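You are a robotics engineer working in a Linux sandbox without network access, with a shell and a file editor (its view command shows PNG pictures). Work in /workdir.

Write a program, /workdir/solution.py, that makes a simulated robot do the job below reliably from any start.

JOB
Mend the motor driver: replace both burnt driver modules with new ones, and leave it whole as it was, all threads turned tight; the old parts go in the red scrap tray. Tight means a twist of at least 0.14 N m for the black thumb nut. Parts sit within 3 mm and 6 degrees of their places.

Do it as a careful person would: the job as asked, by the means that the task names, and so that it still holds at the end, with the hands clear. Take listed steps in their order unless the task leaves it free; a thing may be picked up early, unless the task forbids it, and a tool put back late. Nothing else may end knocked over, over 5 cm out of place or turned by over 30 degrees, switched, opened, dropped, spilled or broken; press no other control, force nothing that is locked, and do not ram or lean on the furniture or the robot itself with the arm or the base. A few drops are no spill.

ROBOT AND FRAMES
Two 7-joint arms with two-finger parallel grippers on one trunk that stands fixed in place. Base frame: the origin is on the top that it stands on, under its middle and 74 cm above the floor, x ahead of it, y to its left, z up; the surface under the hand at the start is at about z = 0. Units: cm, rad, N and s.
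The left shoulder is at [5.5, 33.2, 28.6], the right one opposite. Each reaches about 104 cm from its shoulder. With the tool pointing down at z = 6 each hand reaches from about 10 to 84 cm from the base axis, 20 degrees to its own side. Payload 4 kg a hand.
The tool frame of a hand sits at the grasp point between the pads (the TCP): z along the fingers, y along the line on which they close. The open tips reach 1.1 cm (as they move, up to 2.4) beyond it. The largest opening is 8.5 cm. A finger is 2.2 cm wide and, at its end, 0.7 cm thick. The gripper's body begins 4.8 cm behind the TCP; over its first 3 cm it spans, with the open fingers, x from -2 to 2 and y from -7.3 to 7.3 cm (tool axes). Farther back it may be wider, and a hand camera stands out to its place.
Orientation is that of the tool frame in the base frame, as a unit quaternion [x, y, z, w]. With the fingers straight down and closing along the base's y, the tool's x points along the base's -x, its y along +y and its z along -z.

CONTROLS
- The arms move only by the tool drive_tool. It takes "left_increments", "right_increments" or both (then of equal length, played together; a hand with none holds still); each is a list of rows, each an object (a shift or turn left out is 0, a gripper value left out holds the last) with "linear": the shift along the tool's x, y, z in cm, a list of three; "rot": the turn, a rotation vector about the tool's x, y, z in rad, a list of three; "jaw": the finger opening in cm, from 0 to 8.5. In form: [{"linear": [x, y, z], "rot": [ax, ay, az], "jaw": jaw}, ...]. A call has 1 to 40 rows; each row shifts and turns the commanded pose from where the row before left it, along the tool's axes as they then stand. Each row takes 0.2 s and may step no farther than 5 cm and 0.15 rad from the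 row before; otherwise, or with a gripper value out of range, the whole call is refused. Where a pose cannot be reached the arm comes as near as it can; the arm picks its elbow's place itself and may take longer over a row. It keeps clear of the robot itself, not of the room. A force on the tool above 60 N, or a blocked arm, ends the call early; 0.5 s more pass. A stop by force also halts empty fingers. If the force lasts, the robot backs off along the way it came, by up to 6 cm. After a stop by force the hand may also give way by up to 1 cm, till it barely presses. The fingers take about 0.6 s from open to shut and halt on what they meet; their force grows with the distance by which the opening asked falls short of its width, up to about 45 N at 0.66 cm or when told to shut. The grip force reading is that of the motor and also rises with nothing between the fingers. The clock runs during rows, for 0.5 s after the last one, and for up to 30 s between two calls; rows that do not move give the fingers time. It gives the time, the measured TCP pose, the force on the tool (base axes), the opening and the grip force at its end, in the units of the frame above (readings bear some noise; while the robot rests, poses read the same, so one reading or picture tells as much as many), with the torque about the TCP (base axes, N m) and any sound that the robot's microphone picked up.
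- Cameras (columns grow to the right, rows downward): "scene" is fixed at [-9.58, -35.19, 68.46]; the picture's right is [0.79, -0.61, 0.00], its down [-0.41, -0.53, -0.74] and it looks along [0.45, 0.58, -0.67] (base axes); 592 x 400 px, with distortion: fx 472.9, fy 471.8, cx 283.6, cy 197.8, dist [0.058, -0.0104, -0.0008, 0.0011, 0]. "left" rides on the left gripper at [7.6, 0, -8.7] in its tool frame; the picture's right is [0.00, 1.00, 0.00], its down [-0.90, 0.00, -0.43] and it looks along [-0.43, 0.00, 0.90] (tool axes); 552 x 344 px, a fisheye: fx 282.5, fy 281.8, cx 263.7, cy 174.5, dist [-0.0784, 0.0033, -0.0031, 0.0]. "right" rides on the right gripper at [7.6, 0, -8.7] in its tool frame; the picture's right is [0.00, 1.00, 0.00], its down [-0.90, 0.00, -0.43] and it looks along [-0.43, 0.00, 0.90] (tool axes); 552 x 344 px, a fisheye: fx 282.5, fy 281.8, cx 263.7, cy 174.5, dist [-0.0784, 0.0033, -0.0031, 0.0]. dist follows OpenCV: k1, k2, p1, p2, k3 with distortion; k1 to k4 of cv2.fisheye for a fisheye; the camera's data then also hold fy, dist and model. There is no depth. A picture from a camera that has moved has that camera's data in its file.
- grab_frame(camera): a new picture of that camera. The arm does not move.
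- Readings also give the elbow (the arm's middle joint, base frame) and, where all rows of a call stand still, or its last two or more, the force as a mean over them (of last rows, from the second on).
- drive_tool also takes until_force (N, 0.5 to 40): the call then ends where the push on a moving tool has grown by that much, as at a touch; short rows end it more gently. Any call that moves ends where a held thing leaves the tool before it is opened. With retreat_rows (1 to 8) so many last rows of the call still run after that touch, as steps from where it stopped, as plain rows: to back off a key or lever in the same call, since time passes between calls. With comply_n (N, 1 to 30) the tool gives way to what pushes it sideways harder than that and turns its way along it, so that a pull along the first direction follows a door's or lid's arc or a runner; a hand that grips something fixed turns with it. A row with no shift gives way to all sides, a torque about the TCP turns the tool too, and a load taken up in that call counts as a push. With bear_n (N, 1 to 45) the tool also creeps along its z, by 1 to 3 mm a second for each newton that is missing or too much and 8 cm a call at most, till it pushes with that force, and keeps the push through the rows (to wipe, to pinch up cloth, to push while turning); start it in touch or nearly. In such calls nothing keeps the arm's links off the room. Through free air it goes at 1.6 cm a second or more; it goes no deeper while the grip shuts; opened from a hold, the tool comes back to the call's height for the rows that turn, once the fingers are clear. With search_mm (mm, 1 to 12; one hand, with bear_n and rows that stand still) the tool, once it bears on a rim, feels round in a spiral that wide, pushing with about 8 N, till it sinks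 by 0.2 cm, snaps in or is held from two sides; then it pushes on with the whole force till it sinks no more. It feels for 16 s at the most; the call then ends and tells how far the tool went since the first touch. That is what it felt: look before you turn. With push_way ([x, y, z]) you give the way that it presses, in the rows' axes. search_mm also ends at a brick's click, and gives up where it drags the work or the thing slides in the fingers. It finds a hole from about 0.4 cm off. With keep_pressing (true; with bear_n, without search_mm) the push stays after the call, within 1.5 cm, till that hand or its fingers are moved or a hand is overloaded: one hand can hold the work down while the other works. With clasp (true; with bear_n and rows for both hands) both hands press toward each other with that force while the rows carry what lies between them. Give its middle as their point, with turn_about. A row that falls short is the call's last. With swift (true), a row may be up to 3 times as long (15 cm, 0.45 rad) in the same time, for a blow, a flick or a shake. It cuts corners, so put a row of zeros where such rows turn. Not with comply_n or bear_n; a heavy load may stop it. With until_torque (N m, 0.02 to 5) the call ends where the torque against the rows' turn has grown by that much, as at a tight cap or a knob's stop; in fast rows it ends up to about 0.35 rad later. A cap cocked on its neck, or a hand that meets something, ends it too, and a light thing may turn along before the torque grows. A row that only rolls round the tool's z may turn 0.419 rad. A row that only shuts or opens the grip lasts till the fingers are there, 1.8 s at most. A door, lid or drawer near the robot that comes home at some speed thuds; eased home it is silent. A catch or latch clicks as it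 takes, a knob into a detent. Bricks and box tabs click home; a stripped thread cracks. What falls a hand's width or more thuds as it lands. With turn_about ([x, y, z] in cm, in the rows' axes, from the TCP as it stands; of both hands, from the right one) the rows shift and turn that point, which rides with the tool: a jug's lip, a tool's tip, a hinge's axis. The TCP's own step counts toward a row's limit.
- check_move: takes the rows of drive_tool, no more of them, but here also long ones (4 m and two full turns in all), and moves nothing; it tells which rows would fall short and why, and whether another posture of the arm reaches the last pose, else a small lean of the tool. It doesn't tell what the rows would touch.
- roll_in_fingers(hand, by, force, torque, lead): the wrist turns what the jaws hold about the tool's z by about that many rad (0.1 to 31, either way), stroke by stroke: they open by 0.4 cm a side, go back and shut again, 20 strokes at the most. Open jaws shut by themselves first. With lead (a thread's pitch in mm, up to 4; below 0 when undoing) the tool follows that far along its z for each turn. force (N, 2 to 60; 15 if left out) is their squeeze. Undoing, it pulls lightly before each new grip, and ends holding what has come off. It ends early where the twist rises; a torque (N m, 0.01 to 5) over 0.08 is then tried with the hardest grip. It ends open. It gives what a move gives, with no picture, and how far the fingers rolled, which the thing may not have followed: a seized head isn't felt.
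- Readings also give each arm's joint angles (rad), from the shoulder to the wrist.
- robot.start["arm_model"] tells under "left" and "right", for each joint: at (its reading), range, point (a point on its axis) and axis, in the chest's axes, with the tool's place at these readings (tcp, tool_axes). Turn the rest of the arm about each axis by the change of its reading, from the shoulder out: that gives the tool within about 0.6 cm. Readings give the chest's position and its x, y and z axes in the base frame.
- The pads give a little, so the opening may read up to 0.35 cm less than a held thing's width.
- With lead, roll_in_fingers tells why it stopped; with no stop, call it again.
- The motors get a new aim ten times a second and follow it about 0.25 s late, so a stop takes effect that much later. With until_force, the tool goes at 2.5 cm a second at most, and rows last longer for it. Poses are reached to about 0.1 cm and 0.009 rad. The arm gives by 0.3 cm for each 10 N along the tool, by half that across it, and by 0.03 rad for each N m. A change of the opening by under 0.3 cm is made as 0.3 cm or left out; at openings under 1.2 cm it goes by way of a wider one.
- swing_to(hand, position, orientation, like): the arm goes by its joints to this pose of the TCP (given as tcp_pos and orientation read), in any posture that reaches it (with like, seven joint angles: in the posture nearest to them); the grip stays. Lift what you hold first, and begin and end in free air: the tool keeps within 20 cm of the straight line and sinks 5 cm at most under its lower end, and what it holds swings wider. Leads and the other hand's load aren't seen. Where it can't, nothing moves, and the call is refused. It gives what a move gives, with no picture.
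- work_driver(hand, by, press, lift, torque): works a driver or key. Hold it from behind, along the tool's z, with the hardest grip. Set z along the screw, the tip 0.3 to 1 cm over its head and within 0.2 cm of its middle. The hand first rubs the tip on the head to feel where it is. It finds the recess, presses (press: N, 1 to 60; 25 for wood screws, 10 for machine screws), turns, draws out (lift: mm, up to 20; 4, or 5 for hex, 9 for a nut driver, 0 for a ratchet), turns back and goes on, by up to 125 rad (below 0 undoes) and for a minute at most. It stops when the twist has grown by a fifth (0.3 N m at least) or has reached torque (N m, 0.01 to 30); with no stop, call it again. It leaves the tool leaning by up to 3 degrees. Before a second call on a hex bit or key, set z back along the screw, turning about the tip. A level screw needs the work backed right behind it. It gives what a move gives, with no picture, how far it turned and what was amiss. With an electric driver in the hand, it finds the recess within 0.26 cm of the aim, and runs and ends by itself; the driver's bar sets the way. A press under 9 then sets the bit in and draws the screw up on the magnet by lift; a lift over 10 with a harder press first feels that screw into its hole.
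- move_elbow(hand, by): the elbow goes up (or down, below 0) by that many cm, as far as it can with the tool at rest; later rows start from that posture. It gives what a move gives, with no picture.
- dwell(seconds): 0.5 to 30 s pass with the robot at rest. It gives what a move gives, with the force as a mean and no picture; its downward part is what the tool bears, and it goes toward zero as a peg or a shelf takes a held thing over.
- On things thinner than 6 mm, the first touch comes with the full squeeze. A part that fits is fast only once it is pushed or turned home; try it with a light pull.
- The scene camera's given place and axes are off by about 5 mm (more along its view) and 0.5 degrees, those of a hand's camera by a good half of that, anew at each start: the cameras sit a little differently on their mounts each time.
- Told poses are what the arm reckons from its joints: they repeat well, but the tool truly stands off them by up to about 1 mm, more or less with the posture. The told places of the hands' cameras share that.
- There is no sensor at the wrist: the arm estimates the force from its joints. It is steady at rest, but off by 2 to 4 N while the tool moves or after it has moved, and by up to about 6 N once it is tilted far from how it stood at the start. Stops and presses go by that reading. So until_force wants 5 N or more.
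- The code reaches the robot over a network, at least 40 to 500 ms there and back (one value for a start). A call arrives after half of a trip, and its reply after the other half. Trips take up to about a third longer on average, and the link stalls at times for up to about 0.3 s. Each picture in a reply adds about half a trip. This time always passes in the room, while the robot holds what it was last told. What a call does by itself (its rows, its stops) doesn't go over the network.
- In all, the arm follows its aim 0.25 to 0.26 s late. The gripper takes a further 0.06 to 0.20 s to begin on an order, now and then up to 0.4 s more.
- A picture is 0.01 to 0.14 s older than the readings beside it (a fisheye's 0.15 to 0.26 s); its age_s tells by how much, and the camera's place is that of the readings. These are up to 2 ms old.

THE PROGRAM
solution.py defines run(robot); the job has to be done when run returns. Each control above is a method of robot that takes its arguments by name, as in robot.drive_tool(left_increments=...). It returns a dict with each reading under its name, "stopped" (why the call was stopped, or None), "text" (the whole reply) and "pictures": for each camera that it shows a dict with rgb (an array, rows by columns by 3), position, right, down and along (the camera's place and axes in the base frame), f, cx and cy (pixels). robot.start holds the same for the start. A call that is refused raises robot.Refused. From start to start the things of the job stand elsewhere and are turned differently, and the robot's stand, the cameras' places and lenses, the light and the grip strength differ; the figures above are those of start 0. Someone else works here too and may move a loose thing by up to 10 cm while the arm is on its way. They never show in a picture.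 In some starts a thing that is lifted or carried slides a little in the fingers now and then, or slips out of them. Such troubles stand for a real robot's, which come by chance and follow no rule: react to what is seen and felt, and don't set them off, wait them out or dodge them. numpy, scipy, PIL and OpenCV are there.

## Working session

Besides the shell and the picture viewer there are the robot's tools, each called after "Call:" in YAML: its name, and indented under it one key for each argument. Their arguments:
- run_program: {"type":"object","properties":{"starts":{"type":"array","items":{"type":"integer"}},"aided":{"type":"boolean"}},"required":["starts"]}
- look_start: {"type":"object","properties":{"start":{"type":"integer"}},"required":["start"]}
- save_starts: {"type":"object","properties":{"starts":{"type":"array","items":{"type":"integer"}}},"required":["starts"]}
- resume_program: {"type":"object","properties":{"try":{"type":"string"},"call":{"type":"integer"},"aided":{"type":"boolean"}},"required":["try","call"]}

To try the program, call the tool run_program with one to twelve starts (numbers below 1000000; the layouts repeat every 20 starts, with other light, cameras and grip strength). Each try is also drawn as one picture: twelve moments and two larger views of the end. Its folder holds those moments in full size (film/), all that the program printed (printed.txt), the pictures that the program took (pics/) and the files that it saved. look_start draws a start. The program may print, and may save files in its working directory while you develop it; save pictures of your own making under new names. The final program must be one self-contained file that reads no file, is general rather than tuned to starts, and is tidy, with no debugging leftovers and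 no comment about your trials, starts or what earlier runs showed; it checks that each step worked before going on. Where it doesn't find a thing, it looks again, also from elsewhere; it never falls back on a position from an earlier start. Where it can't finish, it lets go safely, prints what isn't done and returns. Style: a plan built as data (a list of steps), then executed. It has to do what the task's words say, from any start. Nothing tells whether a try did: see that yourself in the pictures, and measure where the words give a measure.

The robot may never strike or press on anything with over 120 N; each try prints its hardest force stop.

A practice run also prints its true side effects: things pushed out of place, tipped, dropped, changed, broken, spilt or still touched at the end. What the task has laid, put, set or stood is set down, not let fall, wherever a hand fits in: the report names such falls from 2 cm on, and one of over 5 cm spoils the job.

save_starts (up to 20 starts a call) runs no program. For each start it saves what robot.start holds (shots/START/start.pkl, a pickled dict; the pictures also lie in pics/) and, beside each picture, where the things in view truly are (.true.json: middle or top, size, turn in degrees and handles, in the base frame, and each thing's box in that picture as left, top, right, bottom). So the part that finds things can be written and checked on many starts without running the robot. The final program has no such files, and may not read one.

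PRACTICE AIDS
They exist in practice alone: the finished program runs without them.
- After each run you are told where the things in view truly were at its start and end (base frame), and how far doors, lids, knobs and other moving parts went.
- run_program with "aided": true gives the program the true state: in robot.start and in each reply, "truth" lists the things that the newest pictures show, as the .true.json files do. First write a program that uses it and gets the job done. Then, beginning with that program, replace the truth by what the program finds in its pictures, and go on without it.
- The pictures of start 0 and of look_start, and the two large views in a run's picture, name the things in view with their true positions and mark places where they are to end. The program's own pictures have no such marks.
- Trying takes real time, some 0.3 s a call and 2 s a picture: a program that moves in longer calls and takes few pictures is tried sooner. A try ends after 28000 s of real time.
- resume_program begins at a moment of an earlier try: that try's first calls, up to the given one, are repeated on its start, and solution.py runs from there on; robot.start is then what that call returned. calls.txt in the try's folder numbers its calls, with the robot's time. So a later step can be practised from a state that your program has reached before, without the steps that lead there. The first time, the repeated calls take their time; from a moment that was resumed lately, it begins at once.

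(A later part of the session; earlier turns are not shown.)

```bash
cd /workdir; cat > dev/base.py <<'EOF'
import numpy as np, cv2, pickle, json, time
from scipy.spatial.transform import Rotation as Rot
np.set_printoptions(suppress=True, precision=3, linewidth=200)

def down(yaw=0.0, pitch=0.0, roll=0.0):
    return Rot.from_euler('ZYX', [yaw, pitch, roll], degrees=True).as_matrix() @ np.diag([-1.0, 1.0, -1.0])

CAM = np.array([7.6, 0, -8.7]); ALONG = np.array([-0.43, 0, 0.903])
def tr(r, *names):
    out = [t for t in r.get('truth') or [] if any(n in t['name'] for n in names) and 'centre' in t]
    for t in out: print('   TRUE', t['name'], t['centre'], t.get('yaw'), t.get('tilt'))
    return out

def swing_twist(R0, R1):
    z0, z1 = R0[:, 2], R1[:, 2]
    ax = np.cross(z0, z1); sw = ax / (np.linalg.norm(ax) + 1e-12) * np.arctan2(np.linalg.norm(ax), z0 @ z1)
    M = (Rot.from_rotvec(sw).as_matrix() @ R0).T @ R1
    return sw, np.arctan2(M[1, 0], M[0, 0])

class Arm:
    def __init__(s, robot, hand):
        s.r, s.h = robot, hand
        s.sg = 1 if hand == 'left' else -1
        s.last = robot.start
        s.sync()
    def sync(s):
        s.p, s.R, s.var = s.pos, s.rot, 1.0
    @property
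    def pos(s): return np.array(s.last[s.h + '_tcp_pos'], float)
    @property
    def rot(s): return Rot.from_quat(s.last[s.h + '_orientation']).as_matrix()
    @property
    def force(s): return np.array(s.last[s.h + '_ft_force'], float)
    @property
    def torque(s): return np.array(s.last[s.h + '_ft_torque'], float)
    @property
    def q(s): return np.array(s.last[s.h + '_joint angles'], float)
    @property
    def width(s): return s.last[s.h + '_grip_width']
    def rows(s, p0, R0, p1, R1, step=4.0, turn=0.14, jaw=None):
        sw, tw = swing_twist(R0, R1)
        n = int(max(1, np.ceil(np.linalg.norm(p1 - p0) / step), np.ceil((np.linalg.norm(sw) + abs(tw)) / turn)))
        Rs = [Rot.from_rotvec(sw * i / n).as_matrix() @ R0 @ Rot.from_euler('z', tw * i / n).as_matrix() for i in range(n + 1)]
        out = []
        for A, B in zip(Rs, Rs[1:]):
            row = {'linear': (A.T @ (p1 - p0) / n).tolist(), 'rot': Rot.from_matrix(A.T @ B).as_rotvec().tolist()}
            if jaw is not None: row['jaw'] = jaw
            out.append(row)
        return out
    def state(s, tag):
        r = s.last
        print(f"{s.h[0]} {tag} -> {s.pos} F {s.force} T {s.torque} w {s.width} g {r[s.h+'_grip_force']} q7 {s.q[6]} el {np.round(r[s.h+'_elbow'])} t {r['t']} {(r['stopped'] or '')[:110]}", {k: v for k, v in r.items() if not k.startswith(('left', 'right', 'chest', 'text', 'truth', 'pictures', 'stop', 'hardest')) and k != 't'} or '')
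    def drive(s, rows, tag=None, **kw):
        for i in range(0, len(rows), 40):
            s.last = s.r.drive_tool(**{s.h + '_increments': rows[i:i + 40]}, **kw)
            if s.last['stopped']: break
        for row in rows:
            s.p = s.p + s.R @ np.array(row.get('linear', [0, 0, 0])); s.R = s.R @ Rot.from_rotvec(row.get('rot', [0, 0, 0])).as_matrix()
        if s.last['stopped'] or 'bear_n' in kw: s.sync()
        if tag: s.state(tag)
        return s.last
    def go(s, p, R=None, step=4.0, jaw=None, check=True, **kw):
        p = np.array(p, float); R = s.R if R is None else R
        s.var += (np.linalg.norm(p - s.p) / 10) ** 2
        res = s.drive(s.rows(s.p, s.R, p, R, step, jaw=jaw), **kw)
        s.state(f"go {p} err {s.pos-p} {np.round(np.degrees(Rot.from_matrix(s.rot@R.T).as_rotvec()),1)}")
        k = 1.0 if np.linalg.norm(s.pos - p) > 0.3 else s.var / (s.var + 1)
        s.p = s.p + k * (s.pos - s.p); s.R = s.R @ Rot.from_rotvec(k * Rot.from_matrix(s.R.T @ s.rot).as_rotvec()).as_matrix(); s.var = max(k, 0.15)
        if check and not kw and np.linalg.norm(s.pos - p) > 0.8: raise RuntimeError('short')
        return res
    def shift(s, d, step=4.0, **kw):
        d = np.array(d, float)
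        return s.drive(s.rows(s.p, s.R, s.p + d, s.R, step), f'shift {d}', **kw)
    def jaw(s, w, n=1):
        return s.drive([{'jaw': w}] * n, f'jaw {w}')
    def spin(s, a):
        n = int(np.ceil(abs(a) / 0.41))
        return [{'rot': [0, 0, a / n]}] * n if n else []
    def wind(s, q7, tag='wind'):
        q = s.q; d = s.sg * (q7 - q[6]); q[6] = q7
        R = s.rot @ Rot.from_euler('z', d).as_matrix(); p = s.pos
        s.last = s.r.swing_to(hand=s.h, position=p.tolist(), orientation=Rot.from_matrix(R).as_quat().tolist(), like=q.tolist())
        s.state(tag); s.sync()
    def face(s, R):
        q7 = (s.q[6] + s.sg * swing_twist(s.rot, R)[1] + np.pi) % (2 * np.pi) - np.pi
        if abs(q7 - s.q[6]) > 0.9: s.wind(np.clip(q7, -2.8, 2.8))
    def elbow(s, by=20):
        s.last = s.r.move_elbow(hand=s.h, by=by); s.state('elbow'); s.sync()
    def to(s, p, R, **kw):
        s.face(R); s.go(p, R, **kw)
    def look(s, target, R, dist, **kw):
        return s.to(np.array(target) - R @ (CAM + ALONG * dist), R, **kw)
    def snap(s, name):
        res = s.r.grab_frame(camera=s.h)
        pic = res['pictures'][s.h]
        pic = dict(pic); pic['tcp'] = s.pos; pic['R'] = s.rot; pic['truth'] = res.get('truth'); pic['width'] = s.width; pic['q'] = s.q
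        pickle.dump(pic, open(name + '.pkl', 'wb'))
        return pic
    def roll(s, **kw):
        s.last = s.r.roll_in_fingers(hand=s.h, **kw); s.state(f'roll {kw}'); s.sync(); return s.last
EOF
cat > dev/e7.py <<'EOF'
def run(robot):
    a = Arm(robot, 'right'); l = Arm(robot, 'left')
    C = np.array(tr(robot.start, 'chassis')[0]['centre']) * [1, 1, 0]
    mods = tr(robot.start, 'module')
    a.go([min(a.pos[0], C[0] + 3), a.pos[1], 21]); a.wind(0.0)
    a.go([28, -55, 21]); a.elbow()
    l.go(C + [0, 8, 20]); l.elbow()
    l.look(C + [0, 0, 7.5], down(90), 28); l.snap('cal0')
    l.look(C + [0, 0, 7.5], down(90), 20); l.snap('cal1')
    l.look(C + [0, 0, 7.5], down(180), 20); l.snap('cal2')
    l.look(C + [-6, -19, 1], down(180), 30); l.snap('survey')
    for i, m in enumerate(mods[:2]):
        l.look(m['centre'], down(180), 19); l.snap(f'mod{i}_180')
        l.look(m['centre'], down(225), 19); l.snap(f'mod{i}_225')
    l.go(C + [0, 0, 14]); l.elbow()
    l.look(C + [0, 0, 7.5], down(270), 20); l.snap('cal3')
    for k, dy in enumerate([-7.8, 7.8]):
        l.to(C + [0, dy, 13], down(90), jaw=2.9); l.elbow(); l.snap(f'nut{k}_above')
        l.go(C + [0, dy, 10.1], down(90), step=2)
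        for i in range(8):
            l.drive([{'jaw': 1.2}] + l.spin(-4.1), f'stroke{i}')
            l.drive([{'jaw': 2.7}] + l.spin(4.1) + [{'linear': [0, 0, -0.06]}], 'back')
        l.snap(f'nut{k}_loose')
        r = l.roll(by=-15, force=30, lead=-1.0)
        if 'come off' not in (r['stopped'] or ''): return
        l.shift([0, 0, 1.5])
        tr(l.snap(f'nut{k}_up'), 'nut', 'chassis')
        l.go(C + [4, dy * 0.5, 12.5], down(90)); l.elbow()
        l.go(C + [9, dy * 0.5, 12], down(90))
        l.go(C + [9, dy * 0.5, 4.3], down(90))
        l.shift([0, 0, -1.3], until_force=5)
        l.jaw(2.9)
        l.snap(f'nut{k}_down')
        l.go(C + [9, dy * 0.5, 12]); l.snap(f'nut{k}_left')
    for name, z0, z1, y in [('guard', 6.6, 7.5, 25.5), ('fan', 5.4, 6.6, 19.5), ('sink', 3.6, 5.4, 13.5)]:
        l.go(C + [0, 5, 12], jaw=8.5); l.elbow()
        l.look(C + [0, 0, z1], down(90), 22); tr(l.snap(name + '_top'), 'sink', 'fan', 'nut')
        l.go(C + [0, 0, 11], down(90), jaw=5.4)
        l.go(C + [0, 0, z0 + 0.15 + 2.25], down(90), step=2)
        l.jaw(3.5)
        l.snap(name + '_grip')
        l.shift([0, 0, 8.8 - z0], step=1)
        tr(l.snap(name + '_up'), 'sink', 'fan')
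        l.go(C + [2.5, 19, 11.3], down(180))
        l.go(C + [2.5, y, 7.0], down(180))
        l.go(C + [2.5, y, 4.0], down(180))
        l.shift([0, 0, -1.3], until_force=5)
        l.jaw(5.4)
        l.snap(name + '_down')
        l.go(C + [2.5, y, 12], down(180))
        tr(l.snap(name + '_left'), 'sink', 'fan')
    l.go(C + [0, 19.5, 13], jaw=8.5); tr(l.snap('mat'), 'sink', 'fan')
    l.look(C + [0, 0, 3], down(180, 0), 21); tr(l.snap('open_180'), 'module', 'chassis')
    l.look(C + [0, 0, 3], down(180, 25), 20); l.snap('open_top')
    l.look(C + [0, 0, 3], down(90, 0), 21); l.snap('open_90')
    l.go(C + [0, 0, 12], down(90))
EOF
cat dev/base.py dev/e7.py > solution.py
```

```text
(no output)
```

Call:
run_program:
  starts: [9,3,0,17]
  aided: true

```text
start 9: the program crashed; ended at 156 s after 54 calls; force stops 0; side effects: driver nut1 is still touched; picture: runs/011_start9/film.png
truly, at the start (base frame, cm): heat sink middle [28.5, 2.0, 4.5], turned -90.0 degrees; fan block middle [28.5, 2.0, 6.0], turned -90.0 degrees; yellow fan guard middle [28.5, 2.0, 7.1], turned -90.0 degrees; red driver module middle [13.3, -15.0, 0.8], turned -76.0 degrees; red driver module middle [14.6, -22.2, 0.8], turned -39.0 degrees; black thumb nut middle [28.5, 9.8, 8.2], turned -90.0 degrees; black thumb nut middle [28.5, -5.8, 8.2], turned -90.0 degrees; red scrap tray top [32.0, -16.5, 1.4], turned -90.0 degrees; driver leaflet middle [54.7, -1.8, 13.3], turned -89.0 degrees; driver chassis middle [28.5, 2.0, 4.6], turned -90.0 degrees; repair fixture board middle [28.5, 4.0, 1.0], turned -90.0 degrees; red scrap tray middle [32.0, -16.5, 2.1], turned -90.0 degrees; yellow cloth middle [27.7, -40.8, 2.3], its own corners [[37.1, -39.8, 0.1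], [33.1, -46.1, 0.1], [22.2, -44.9, 0.1], [24.7, -31.2, 1.0]], 22% lying open
truly, at the end (base frame, cm): heat sink middle [28.5, 2.0, 4.5], turned -90.0 degrees; fan block middle [28.5, 2.0, 6.0], turned -90.0 degrees; yellow fan guard middle [28.5, 2.0, 7.1], turned -90.0 degrees; red driver module middle [13.3, -15.0, 0.8], turned -76.0 degrees; red driver module middle [14.6, -22.2, 0.8], turned -39.0 degrees; black thumb nut middle [28.5, 9.8, 8.2], turned -90.0 degrees; black thumb nut middle [29.6, -4.6, 10.7], turned 6.0 degrees; red scrap tray top [32.0, -16.5, 1.4], turned -90.0 degrees; driver chassis middle [28.5, 2.0, 4.6], turned -90.0 degrees; repair fixture board middle [28.5, 4.0, 1.0], turned -90.0 degrees; red scrap tray middle [32.0, -16.5, 2.1], turned -90.0 degrees; yellow cloth middle [27.7, -40.8, 2.3], its own corners [[37.1, -39.8, 0.1], [33.1, -46.1, 0.1], [22.2, -44.9, 0.1], [24.7, -31.2, 1.0]], 22% lying open; servo box middle [18.5, -66.0, 1.7], turned -87.0 degrees; driver leaflet middle [54.7, -1.8, 13.3], turned -89.0 degrees; logger box middle [2.5, -66.0, 2.0], turned -87.0 degrees; screen box middle [24.5, -83.0, 1.5], turned -87.0 degrees
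[-0.19  0.05 -0.12] w 1.88 g 46.7 q7 -2.562 el [-3. -4. 46.] t 88.2  
l back -> [28.47 -5.78 10.36] F [-1.2 -0.1  1.6] T [ 0.19 -0.21  0.04] w 2.76 g 0.1 q7 -0.34 el [39. 22. 53.] t 92.1  
l stroke4 -> [28.46 -5.8  10.37] F [0.5 2.2 2.3] T [ 0.01 -0.33  0.06] w 1.92 g 46.7 q7 -2.564 el [-3. -5. 45.] t 95.8  
l back -> [28.48 -5.79 10.47] F [-0.7  1.1  0.5] T [-0.18 -0.24  0.03] w 2.67 g 0.1 q7 -0.316 el [38. 22. 53.] t 99.7  
l stroke5 -> [28.43 -5.81 10.47] F [-2.  -2.7  1.5] T [-0.09 -0.01  0.07] w 1.92 g 46.2 q7 -2.541 el [-3. -5. 45.] t 104.3  
l back -> [28.52 -5.74 10.43] F [-1.3  1.   1.9] T [-0.09 -0.03 -0.23] w 2.67 g 0.1 q7 -0.311 el [38. 21. 54.] t 109.4  
l stroke6 -> [28.56 -5.8  10.49] F [2.6 1.3 1.1] T [-0.09 -0.34 -0.09] w 1.92 g 46.6 q7 -2.543 el [-3. -5. 44.] t 113.1  
l back -> [28.52 -5.75 10.55] F [-0.1  1.8  0.3] T [-0.18  0.1  -0.02] w 2.67 g 0.0 q7 -0.286 el [37. 21. 54.] t 117.0  
l stroke7 -> [28.4  -5.74 10.54] F [-3.1 -0.1  1.6] T [-0.05 -0.16  0.  ] w 1.92 g 47.7 q7 -2.532 el [-3. -5. 43.] t 121.1  
l back -> [28.52 -5.73 10.57] F [-2.5 -0.2  2.5] T [-0.12 -0.36  0.25] w 2.67 g 0.1 q7 -0.278 el [36. 21. 55.] t 125.0  
l roll {'by': -15, 'force': 30, 'lead': -1.0} -> [28.51 -5.79 11.11] F [-1.2  0.5  0.4] T [-0.1  -0.25 -0.06] w 1.92 g 47.1 q7 -3.007 el [ 5.  5. 60.] t 152.6 it has come off its thread and is still held {'fingers rolled': -7.33, 'strokes': 3}
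l shift [0.  0.  1.5] -> [28.6  -5.78 12.69] F [-0.2 -1.1  0.5] T [ 0.1  -0.23  0.06] w 1.92 g 46.9 q7 -2.985 el [ 3.  4. 59.] t 153.3  
   TRUE black thumb nut [28.5, 9.8, 8.2] -90.0 0
   TRUE black thumb nut [28.5, -5.8, 10.8] -28.0 0
   TRUE driver chassis [28.5, 2.0, 4.6] -90.0 0
l go [32.5 -1.9 12.5] err [-2.85 -2.73  0.12] [ -0.3   0.1 -85.6] -> [29.65 -4.63 12.62] F [-0.7 -0.3  0.5] T [-0.03 -0.26 -0.16] w 1.92 g 46.9 q7 -3.058 el [ 2. -9. 30.] t 155.5  
Traceback (most recent call last):
  File "solution.py", line 128, in run
    l.go(C + [4, dy * 0.5, 12.5], down(90)); l.elbow()
    ~~~~^^^^^^^^^^^^^^^^^^^^^^^^^^^^^^^^^^^
  File "solution.py", line 69, in go
    if check and not kw and np.linalg.norm(s.pos - p) > 0.8: raise RuntimeError('short')
                                                             ^^^^^^^^^^^^^^^^^^^^^^^^^^^
RuntimeError: short

start 3: the program crashed; ended at 174 s after 54 calls; force stops 0; side effects: driver nut1 is still touched; picture: runs/011_start3/film.png
truly, at the start (base frame, cm): heat sink middle [28.5, 17.0, 4.5], turned -90.0 degrees; fan block middle [28.5, 17.0, 6.0], turned -90.0 degrees; yellow fan guard middle [28.5, 17.0, 7.1], turned -90.0 degrees; red driver module middle [19.2, 3.2, 1.8], turned -79.0 degrees; red driver module middle [19.0, -12.3, 0.8], turned -140.0 degrees; black thumb nut middle [28.5, 24.8, 8.2], turned -90.0 degrees; black thumb nut middle [28.5, 9.2, 8.2], turned -90.0 degrees; red scrap tray top [30.6, 1.8, 1.4], turned 180.0 degrees; red scrap tray middle [30.6, 1.8, 2.1], turned 180.0 degrees; driver leaflet middle [54.5, 18.5, 13.3], turned -86.0 degrees; yellow cloth middle [27.7, -25.8, 2.3], its own corners [[37.0, -24.8, 0.1], [33.1, -31.1, 0.1], [22.2, -29.9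, 0.1], [24.7, -16.2, 1.0]], 22% lying open; driver chassis middle [28.5, 17.0, 4.6], turned -90.0 degrees; repair fixture board middle [28.5, 19.0, 1.0], turned -90.0 degrees
truly, at the end (base frame, cm): heat sink middle [28.5, 17.0, 4.5], turned -89.0 degrees; fan block middle [28.5, 17.0, 6.0], turned -89.0 degrees; yellow fan guard middle [28.5, 17.0, 7.1], turned -89.0 degrees; red driver module middle [19.2, 3.2, 1.8], turned -79.0 degrees; red driver module middle [19.0, -12.3, 0.8], turned -140.0 degrees; black thumb nut middle [28.5, 24.8, 8.2], turned -89.0 degrees; black thumb nut middle [30.3, 11.1, 10.6], turned 41.0 degrees; red scrap tray top [30.6, 1.8, 1.4], turned -180.0 degrees; driver chassis middle [28.5, 17.0, 4.6], turned -89.0 degrees; red scrap tray middle [30.6, 1.8, 2.1], turned -180.0 degrees; repair fixture board middle [28.5, 19.0, 1.0], turned -90.0 degrees; servo box middle [18.5, -51.0, 1.7], turned -87.0 degrees; screen box middle [24.5, -68.0, 1.5], turned -87.0 degrees; driver leaflet middle [54.5, 18.5, 13.3], turned -86.0 degrees; carton leaflet middle [49.4, -65.0, 13.3], turned -90.0 degrees; brown carton left top flap middle [14.5, -67.0, 0.8], turned to 0.0 degrees (shut 90.0, open 0.0)
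truly, parts that move: brown carton left top flap turns from 90 (shut) to 0 (open) degrees: 0 at the start, 0 to 0 on the way, 0 at the end; brown carton front top flap turns from 90 (shut) to 0 (open) degrees: 0 at the start, 0 to 0 on the way, 0 at the end; brown carton left wall turns from 90 (shut) to 0 (open) degrees: 2 at the start, 2 to 2 on the way, 2 at the end
.24 -0.12] w 1.89 g 44.6 q7 -2.621 el [ 1. -5. 46.] t 103.7  
l back -> [28.56  9.35 10.41] F [ 0.  -0.3  0.1] T [ 0.1   0.15 -0.11] w 2.69 g 0.1 q7 -0.62 el [30. 32. 63.] t 107.7  
l stroke4 -> [28.63  9.25 10.36] F [-1.2 -1.5 -0.6] T [ 0.27  0.08 -0.07] w 1.89 g 43.6 q7 -2.602 el [ 1. -5. 46.] t 111.8  
l back -> [28.64  9.39 10.51] F [ 0.9  0.  -1.6] T [-0.1   0.11 -0.08] w 2.69 g 0.1 q7 -0.593 el [30. 32. 64.] t 115.8  
l stroke5 -> [28.58  9.21 10.42] F [-0.6 -0.7 -0.2] T [ 0.09  0.07 -0.01] w 1.89 g 56.4 q7 -2.601 el [ 1. -5. 45.] t 119.9  
l back -> [28.63  9.36 10.58] F [-0.8 -0.8 -1.4] T [ 0.19 -0.09 -0.1 ] w 2.76 g 0.1 q7 -0.576 el [29. 31. 64.] t 124.0  
l stroke6 -> [28.58  9.26 10.52] F [-1.3 -1.1 -1.2] T [ 0.05  0.35 -0.09] w 1.89 g 56.2 q7 -2.592 el [ 1. -6. 45.] t 128.0  
l back -> [28.57  9.29 10.62] F [-0.1 -1.4 -1. ] T [ 0.23 -0.03 -0.09] w 2.76 g 0.0 q7 -0.559 el [28. 31. 64.] t 132.1  
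l stroke7 -> [28.61  9.25 10.62] F [-2.2 -2.4 -0.4] T [ 0.06  0.08 -0.04] w 1.89 g 56.8 q7 -2.574 el [ 1. -6. 44.] t 136.0  
l back -> [28.63  9.32 10.7 ] F [ 0.   0.4 -2.1] T [-0.05  0.07 -0.04] w 2.69 g 0.0 q7 -0.527 el [28. 31. 64.] t 140.4  
l roll {'by': -15, 'force': 30, 'lead': -1.0} -> [28.59  9.22 11.35] F [ 0.1 -0.9 -0.5] T [ 0.06  0.02 -0.17] w 1.89 g 56.7 q7 -3.007 el [ 3.  5. 60.] t 170.0 it has come off its thread and is still held {'fingers rolled': -7.33, 'strokes': 3}
l shift [0.  0.  1.5] -> [28.52  9.23 12.8 ] F [ 0.9 -0.5 -2. ] T [ 0.18  0.18 -0.2 ] w 1.89 g 56.4 q7 -2.991 el [ 1.  4. 59.] t 171.0  
   TRUE black thumb nut [28.5, 24.8, 8.2] -89.0 0
   TRUE black thumb nut [28.6, 9.2, 10.8] 2.0 1
   TRUE driver chassis [28.5, 17.0, 4.6] -89.0 0
l go [32.5 13.1 12.5] err [-2.23 -2.01  0.18] [  0.3  -0.2 -49.4] -> [30.27 11.09 12.68] F [-0.8  0.7 -1. ] T [-0.06 -0.1  -0.03] w 1.89 g 56.6 q7 -3.056 el [10. -9. 30.] t 173.5  
Traceback (most recent call last):
  File "solution.py", line 128, in run
    l.go(C + [4, dy * 0.5, 12.5], down(90)); l.elbow()
    ~~~~^^^^^^^^^^^^^^^^^^^^^^^^^^^^^^^^^^^
  File "solution.py", line 69, in go
    if check and not kw and np.linalg.norm(s.pos - p) > 0.8: raise RuntimeError('short')
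                                                             ^^^^^^^^^^^^^^^^^^^^^^^^^^^
RuntimeError: short

start 0: the program crashed; ended at 172 s after 54 calls; force stops 0; side effects: driver nut1 is still touched; picture: runs/011_start0/film.png
truly, at the start (base frame, cm): heat sink middle [33.5, 17.0, 4.5], turned -90.0 degrees; fan block middle [33.5, 17.0, 6.0], turned -90.0 degrees; yellow fan guard middle [33.5, 17.0, 7.1], turned -90.0 degrees; red driver module middle [28.7, -0.7, 1.8], turned 178.0 degrees; red driver module middle [25.3, -12.8, 0.8], turned 86.0 degrees; black thumb nut middle [33.5, 24.8, 8.2], turned -90.0 degrees; black thumb nut middle [33.5, 9.2, 8.2], turned -90.0 degrees; red scrap tray top [37.0, -1.5, 1.4], turned -90.0 degrees; red scrap tray middle [37.0, -1.5, 2.1], turned -90.0 degrees; driver leaflet middle [59.4, 12.9, 13.3], turned -90.0 degrees; repair fixture board middle [33.5, 19.0, 1.0], turned -90.0 degrees; driver chassis middle [33.5, 17.0, 4.6], turned -90.0 degrees; yellow cloth middle [32.7, -25.8, 2.3], its own corners [[42.0, -24.8, 0.1], [38.1, -31.1, 0.1], [27.2, -29.9, 0.1], [29.7, -16.2, 1.0]], 22% lying open
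truly, at the end (base frame, cm): heat sink middle [33.5, 17.0, 4.5], turned -91.0 degrees; fan block middle [33.5, 17.0, 6.0], turned -91.0 degrees; yellow fan guard middle [33.5, 17.0, 7.1], turned -91.0 degrees; red driver module middle [28.7, -0.7, 1.8], turned 178.0 degrees; red driver module middle [25.3, -12.8, 0.8], turned 86.0 degrees; black thumb nut middle [33.6, 24.8, 8.2], turned -91.0 degrees; black thumb nut middle [35.1, 11.0, 10.6], turned 41.0 degrees; red scrap tray top [37.0, -1.5, 1.4], turned -90.0 degrees; driver chassis middle [33.5, 17.0, 4.6], turned -91.0 degrees; repair fixture board middle [33.5, 19.0, 1.0], turned -90.0 degrees; red scrap tray middle [37.0, -1.5, 2.1], turned -90.0 degrees; servo box middle [23.5, -51.0, 1.7], turned -87.0 degrees; screen box middle [29.5, -68.0, 1.5], turned -87.0 degrees; driver leaflet middle [59.4, 12.9, 13.3], turned -90.0 degrees; brown carton left top flap middle [19.5, -67.0, 0.8], turned to 0.0 degrees (shut 90.0, open 0.0); brown carton front top flap middle [19.9, -70.5, 0.2], turned to 0.0 degrees (shut 90.0, open 0.0)
truly, parts that move: brown carton left top flap turns from 90 (shut) to 0 (open) degrees: 0 at the start, 0 to 0 on the way, 0 at the end; brown carton front top flap turns from 90 (shut) to 0 (open) degrees: 0 at the start, 0 to 0 on the way, 0 at the end; brown carton left wall turns from 90 (shut) to 0 (open) degrees: 2 at the start, 2 to 2 on the way, 2 at the end
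] T [-0.07 -0.04  0.04] w 1.88 g 44.3 q7 -2.108 el [ 6. -3. 51.] t 100.6  
l back -> [33.49  9.24 10.33] F [ 0.3 -0.3  0. ] T [0.07 0.19 0.09] w 2.76 g 0.0 q7 -0.112 el [37. 36. 57.] t 104.7  
l stroke4 -> [33.46  9.17 10.35] F [ 0.8 -4.  -0.7] T [ 0.2  -0.25 -0.05] w 1.92 g 44.7 q7 -2.096 el [ 6. -3. 50.] t 108.8  
l back -> [33.51  9.25 10.38] F [1.1 0.1 0.2] T [-0.09  0.25 -0.06] w 2.67 g 0.0 q7 -0.089 el [36. 36. 57.] t 112.9  
l stroke5 -> [33.43  9.16 10.4 ] F [ 1.9  0.8 -0.1] T [-0.04  0.16  0.02] w 1.88 g 44.9 q7 -2.082 el [ 6. -4. 50.] t 116.9  
l back -> [33.48  9.28 10.4 ] F [ 1.6 -0.4 -0.7] T [ 0.   0.3 -0.1] w 2.67 g 0.2 q7 -0.058 el [36. 36. 58.] t 121.0  
l stroke6 -> [33.45  9.15 10.47] F [-0.7 -0.8  0.4] T [ 0.   -0.03  0.09] w 1.92 g 45.3 q7 -2.07 el [ 6. -4. 49.] t 124.9  
l back -> [33.51  9.23 10.49] F [0.4 0.  0.2] T [ 0.19 -0.11 -0.08] w 2.67 g 0.0 q7 -0.044 el [36. 36. 58.] t 129.0  
l stroke7 -> [33.5   9.15 10.51] F [ 0.6 -2.7  0. ] T [-0.04  0.15 -0.04] w 1.92 g 45.0 q7 -2.061 el [ 6. -4. 48.] t 133.0  
l back -> [33.47  9.27 10.61] F [ 0.7  1.  -1.2] T [-0.25  0.11  0.02] w 2.67 g 0.0 q7 -0.019 el [35. 35. 59.] t 137.2  
l roll {'by': -15, 'force': 30, 'lead': -1.0} -> [33.44  9.19 11.27] F [ 1.6 -0.7  0.5] T [-0.06  0.25 -0.09] w 1.92 g 44.9 q7 -2.99 el [ 9.  6. 61.] t 167.5 it has come off its thread and is still held {'fingers rolled': -7.854, 'strokes': 3}
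l shift [0.  0.  1.5] -> [33.45  9.2  12.77] F [ 0.6 -0.1 -0.3] T [-0.09  0.22 -0.09] w 1.92 g 44.8 q7 -2.969 el [ 7.  5. 60.] t 168.6  
   TRUE black thumb nut [33.6, 24.8, 8.2] -91.0 0
   TRUE black thumb nut [33.4, 9.2, 10.8] 1.0 1
   TRUE driver chassis [33.5, 17.0, 4.6] -91.0 0
l go [37.5 13.1 12.5] err [-2.3  -2.03  0.12] [ -0.3   0.1 -51. ] -> [35.2  11.07 12.62] F [-0.8 -0.5  0.4] T [-0.03 -0.06  0.01] w 1.92 g 45.0 q7 -3.06 el [15. -8. 30.] t 171.5  
Traceback (most recent call last):
  File "solution.py", line 128, in run
    l.go(C + [4, dy * 0.5, 12.5], down(90)); l.elbow()
    ~~~~^^^^^^^^^^^^^^^^^^^^^^^^^^^^^^^^^^^
  File "solution.py", line 69, in go
    if check and not kw and np.linalg.norm(s.pos - p) > 0.8: raise RuntimeError('short')
                                                             ^^^^^^^^^^^^^^^^^^^^^^^^^^^
RuntimeError: short

start 17: the program crashed; ended at 37 s after 15 calls; force stops 0; side effects: none; picture: runs/011_start17/film.png
truly, at the start (base frame, cm): heat sink middle [33.5, 17.0, 4.5], turned -90.0 degrees; fan block middle [33.5, 17.0, 6.0], turned -90.0 degrees; yellow fan guard middle [33.5, 17.0, 7.1], turned -90.0 degrees; red driver module middle [20.2, 7.5, 0.8], turned 90.0 degrees; red driver module middle [20.4, -2.9, 0.8], turned -101.0 degrees; black thumb nut middle [33.5, 24.8, 8.2], turned -90.0 degrees; black thumb nut middle [33.5, 9.2, 8.2], turned -90.0 degrees; red scrap tray top [37.0, -1.5, 1.4], turned -90.0 degrees; red scrap tray middle [37.0, -1.5, 2.1], turned -90.0 degrees; driver chassis middle [33.5, 17.0, 4.6], turned -90.0 degrees; repair fixture board middle [33.5, 19.0, 1.0], turned -90.0 degrees; yellow cloth middle [32.7, -25.8, 2.3], its own corners [[42.0, -24.8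, 0.1], [38.1, -31.1, 0.1], [27.2, -29.9, 0.1], [29.7, -16.2, 1.0]], 22% lying open; driver leaflet middle [61.9, 20.5, 13.3], turned -93.0 degrees
truly, at the end (base frame, cm): heat sink middle [33.5, 17.0, 4.5], turned -90.0 degrees; fan block middle [33.5, 17.0, 6.0], turned -90.0 degrees; yellow fan guard middle [33.5, 17.0, 7.1], turned -90.0 degrees; red driver module middle [20.2, 7.5, 0.8], turned 90.0 degrees; red driver module middle [20.4, -2.9, 0.8], turned -101.0 degrees; black thumb nut middle [33.5, 24.8, 8.2], turned -90.0 degrees; black thumb nut middle [33.5, 9.2, 8.2], turned -90.0 degrees; red scrap tray top [37.0, -1.5, 1.4], turned -90.0 degrees; red scrap tray middle [37.0, -1.5, 2.1], turned -90.0 degrees; servo box middle [23.5, -51.0, 1.7], turned -87.0 degrees; driver chassis middle [33.5, 17.0, 4.6], turned -90.0 degrees; screen box middle [29.5, -68.0, 1.5], turned -87.0 degrees; repair fixture board middle [33.5, 19.0, 1.0], turned -90.0 degrees; brown carton left top flap middle [19.5, -67.0, 0.8], turned to 0.0 degrees (shut 90.0, open 0.0); brown carton front top flap middle [19.9, -70.5, 0.2], turned to 0.0 degrees (shut 90.0, open 0.0); logger box middle [7.5, -51.0, 2.0], turned -87.0 degrees
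truly, parts that move: brown carton left top flap turns from 90 (shut) to 0 (open) degrees: 0 at the start, 0 to 0 on the way, 0 at the end; brown carton front top flap turns from 90 (shut) to 0 (open) degrees: 0 at the start, 0 to 0 on the way, 0 at the end; brown carton left wall turns from 90 (shut) to 0 (open) degrees: 2 at the start, 2 to 2 on the way, 2 at the end
06 -0.06] w 8.52 g 0.1 q7 0.003 el [ 18. -21.  67.] t 9.0  
r go [ 28. -55.  21.] err [ 0.02  0.07 -0.07] [-0.2  0.1  0. ] -> [ 28.02 -54.93  20.93] F [ 0.2 -0.3 -0.9] T [0.16 0.24 0.06] w 8.52 g 0.1 q7 1.731 el [ 12. -35.  70.] t 13.3  
r elbow -> [ 28.01 -54.94  20.94] F [ 0.1 -0.4 -1.1] T [0.18 0.23 0.07] w 8.52 g 0.1 q7 1.731 el [ 12. -35.  70.] t 14.4  
l go [33.5 25.  20. ] err [ 0.    0.02 -0.01] [0.2 0.2 0. ] -> [33.5  25.02 19.99] F [1.7 0.6 1.5] T [-0.07  0.14  0.18] w 8.52 g 0.0 q7 2.372 el [15. 44. 68.] t 16.3  
l elbow -> [33.51 25.02 20.  ] F [0.2 0.4 2.8] T [-0.13 -0.03  0.01] w 8.52 g 0.0 q7 2.623 el [12. 38. 70.] t 18.0  
l wind -> [33.52 25.02 20.02] F [1.  0.2 0.7] T [-0.13 -0.03  0.08] w 8.52 g 0.0 q7 0.993 el [13. 39. 70.] t 23.9  
l go [33.5   12.56  24.084] err [-0.07  -0.01  -0.034] [ 0.2 -0.   0. ] -> [33.43 12.55 24.05] F [-0.3  0.4  2.3] T [-0.12 -0.05 -0.02] w 8.52 g 0.1 q7 0.593 el [18. 36. 69.] t 25.6  
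l go [33.5  16.   16.86] err [-0.01 -0.03  0.04] [0.  0.2 0. ] -> [33.49 15.97 16.9 ] F [0.7 0.3 0.9] T [-0.07 -0.01  0.07] w 8.52 g 0.0 q7 0.557 el [21. 37. 68.] t 27.3  
l wind -> [33.47 16.   16.87] F [-0.2 -0.7  2.1] T [ 0.08 -0.07  0.  ] w 8.52 g 0.0 q7 -1.038 el [22. 38. 67.] t 33.5  
l go [34.5  17.   16.86] err [ 0.04 -0.01 -0.02] [-0.2  0.2  0.3] -> [34.54 16.99 16.84] F [ 0.6 -0.5  1.6] T [0.07 0.02 0.04] w 8.52 g 0.1 q7 -1.011 el [22. 38. 67.] t 34.5  
l go [32.8  -2.   19.39] err [ 0.6   6.04 -0.83] [0.1 0.3 0. ] -> [33.4   4.04 18.56] F [1.1 1.1 1.7] T [-0.23  0.18  0.09] w 8.52 g 0.1 q7 -1.703 el [38. 34. 56.] t 37.2  
Traceback (most recent call last):
  File "solution.py", line 111, in run
    l.look(C + [-6, -19, 1], down(180), 30); l.snap('survey')
    ~~~~~~^^^^^^^^^^^^^^^^^^^^^^^^^^^^^^^^^
  File "solution.py", line 92, in look
    return s.to(np.array(target) - R @ (CAM + ALONG * dist), R, **kw)
           ~~~~^^^^^^^^^^^^^^^^^^^^^^^^^^^^^^^^^^^^^^^^^^^^^^^^^^^^^^
  File "solution.py", line 90, in to
    s.face(R); s.go(p, R, **kw)
               ~~~~^^^^^^^^^^^^
  File "solution.py", line 69, in go
    if check and not kw and np.linalg.norm(s.pos - p) > 0.8: raise RuntimeError('short')
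                                                             ^^^^^^^^^^^^^^^^^^^^^^^^^^^
RuntimeError: short
```

```bash
cd /workdir; ls -l --time-style=full-iso runs/011*/{cal0,nut0_above,nut0_loose,nut0_up,guard_top,open_90}.pkl | awk '{print substr($7,1,8),$9}' | sort; grep -h -E "stopped|leant|roll" runs/011*/printed.txt | grep -v "force on the tool changed" | cut -c1-300
```

```text
11:16:38 runs/011_start9/cal0.pkl
11:16:39 runs/011_start0/cal0.pkl
11:16:39 runs/011_start17/cal0.pkl
11:16:48 runs/011_start3/cal0.pkl
11:17:05 runs/011_start9/nut0_above.pkl
11:17:10 runs/011_start0/nut0_above.pkl
11:17:20 runs/011_start3/nut0_above.pkl
11:20:01 runs/011_start0/nut0_loose.pkl
11:20:03 runs/011_start9/nut0_loose.pkl
11:20:22 runs/011_start3/nut0_loose.pkl
11:21:40 runs/011_start0/nut0_up.pkl
11:21:47 runs/011_start9/nut0_up.pkl
11:21:49 runs/011_start3/nut0_up.pkl
l roll {'by': -15, 'force': 30, 'lead': -1.0} -> [33.44  9.19 11.27] F [ 1.6 -0.7  0.5] T [-0.06  0.25 -0.09] w 1.92 g 44.9 q7 -2.99 el [ 9.  6. 61.] t 167.5 it has come off its thread and is still held {'fingers rolled': -7.854, 'strokes': 3}
l back -> [28.44  9.18 10.21] F [ 0.2  2.  -1.2] T [-0.17  0.01 -0.1 ] w 2.69 g 0.1 q7 -0.185 el [31. 32. 62.] t 83.8 stopped in row 12 (left hand): the arm was blocked; the commanded pose is now the measured one {'the left upper arm leant on something, up to 49 N': ''}
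l stroke1 -> [28.4   9.14 10.16] F [-0.4  2.2 -0.7] T [ 0.14  0.29 -0.03] w 1.89 g 44.0 q7 -2.332 el [ 2.  1. 56.] t 88.0  {'the left upper arm leant on something, up to 48 N': ''}
l back -> [28.59  9.33 10.29] F [ 0.3 -1.3 -0.9] T [ 0.27 -0.05 -0.11] w 2.69 g 0.0 q7 -0.667 el [31. 32. 62.] t 91.7 stopped in row 11 (left hand): the arm was blocked (upper arm on something outside); the commanded pose is now {'the left upper arm leant on something, up to 28 N': ''}
l stroke2 -> [28.61  9.26 10.2 ] F [-0.3 -2.  -1.5] T [ 0.21 -0.07 -0.11] w 2.0 g 56.8 q7 -2.628 el [ 1. -4. 47.] t 95.8  {'the left upper arm leant on something, up to 42 N': ''}
l roll {'by': -15, 'force': 30, 'lead': -1.0} -> [28.59  9.22 11.35] F [ 0.1 -0.9 -0.5] T [ 0.06  0.02 -0.17] w 1.89 g 56.7 q7 -3.007 el [ 3.  5. 60.] t 170.0 it has come off its thread and is still held {'fingers rolled': -7.33, 'strokes': 3}
l roll {'by': -15, 'force': 30, 'lead': -1.0} -> [28.51 -5.79 11.11] F [-1.2  0.5  0.4] T [-0.1  -0.25 -0.06] w 1.92 g 47.1 q7 -3.007 el [ 5.  5. 60.] t 152.6 it has come off its thread and is still held {'fingers rolled': -7.33, 'strokes': 3}ls: cannot access 'runs/011*/guard_top.pkl': No such file or directory
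ls: cannot access 'runs/011*/open_90.pkl': No such file or directory
```

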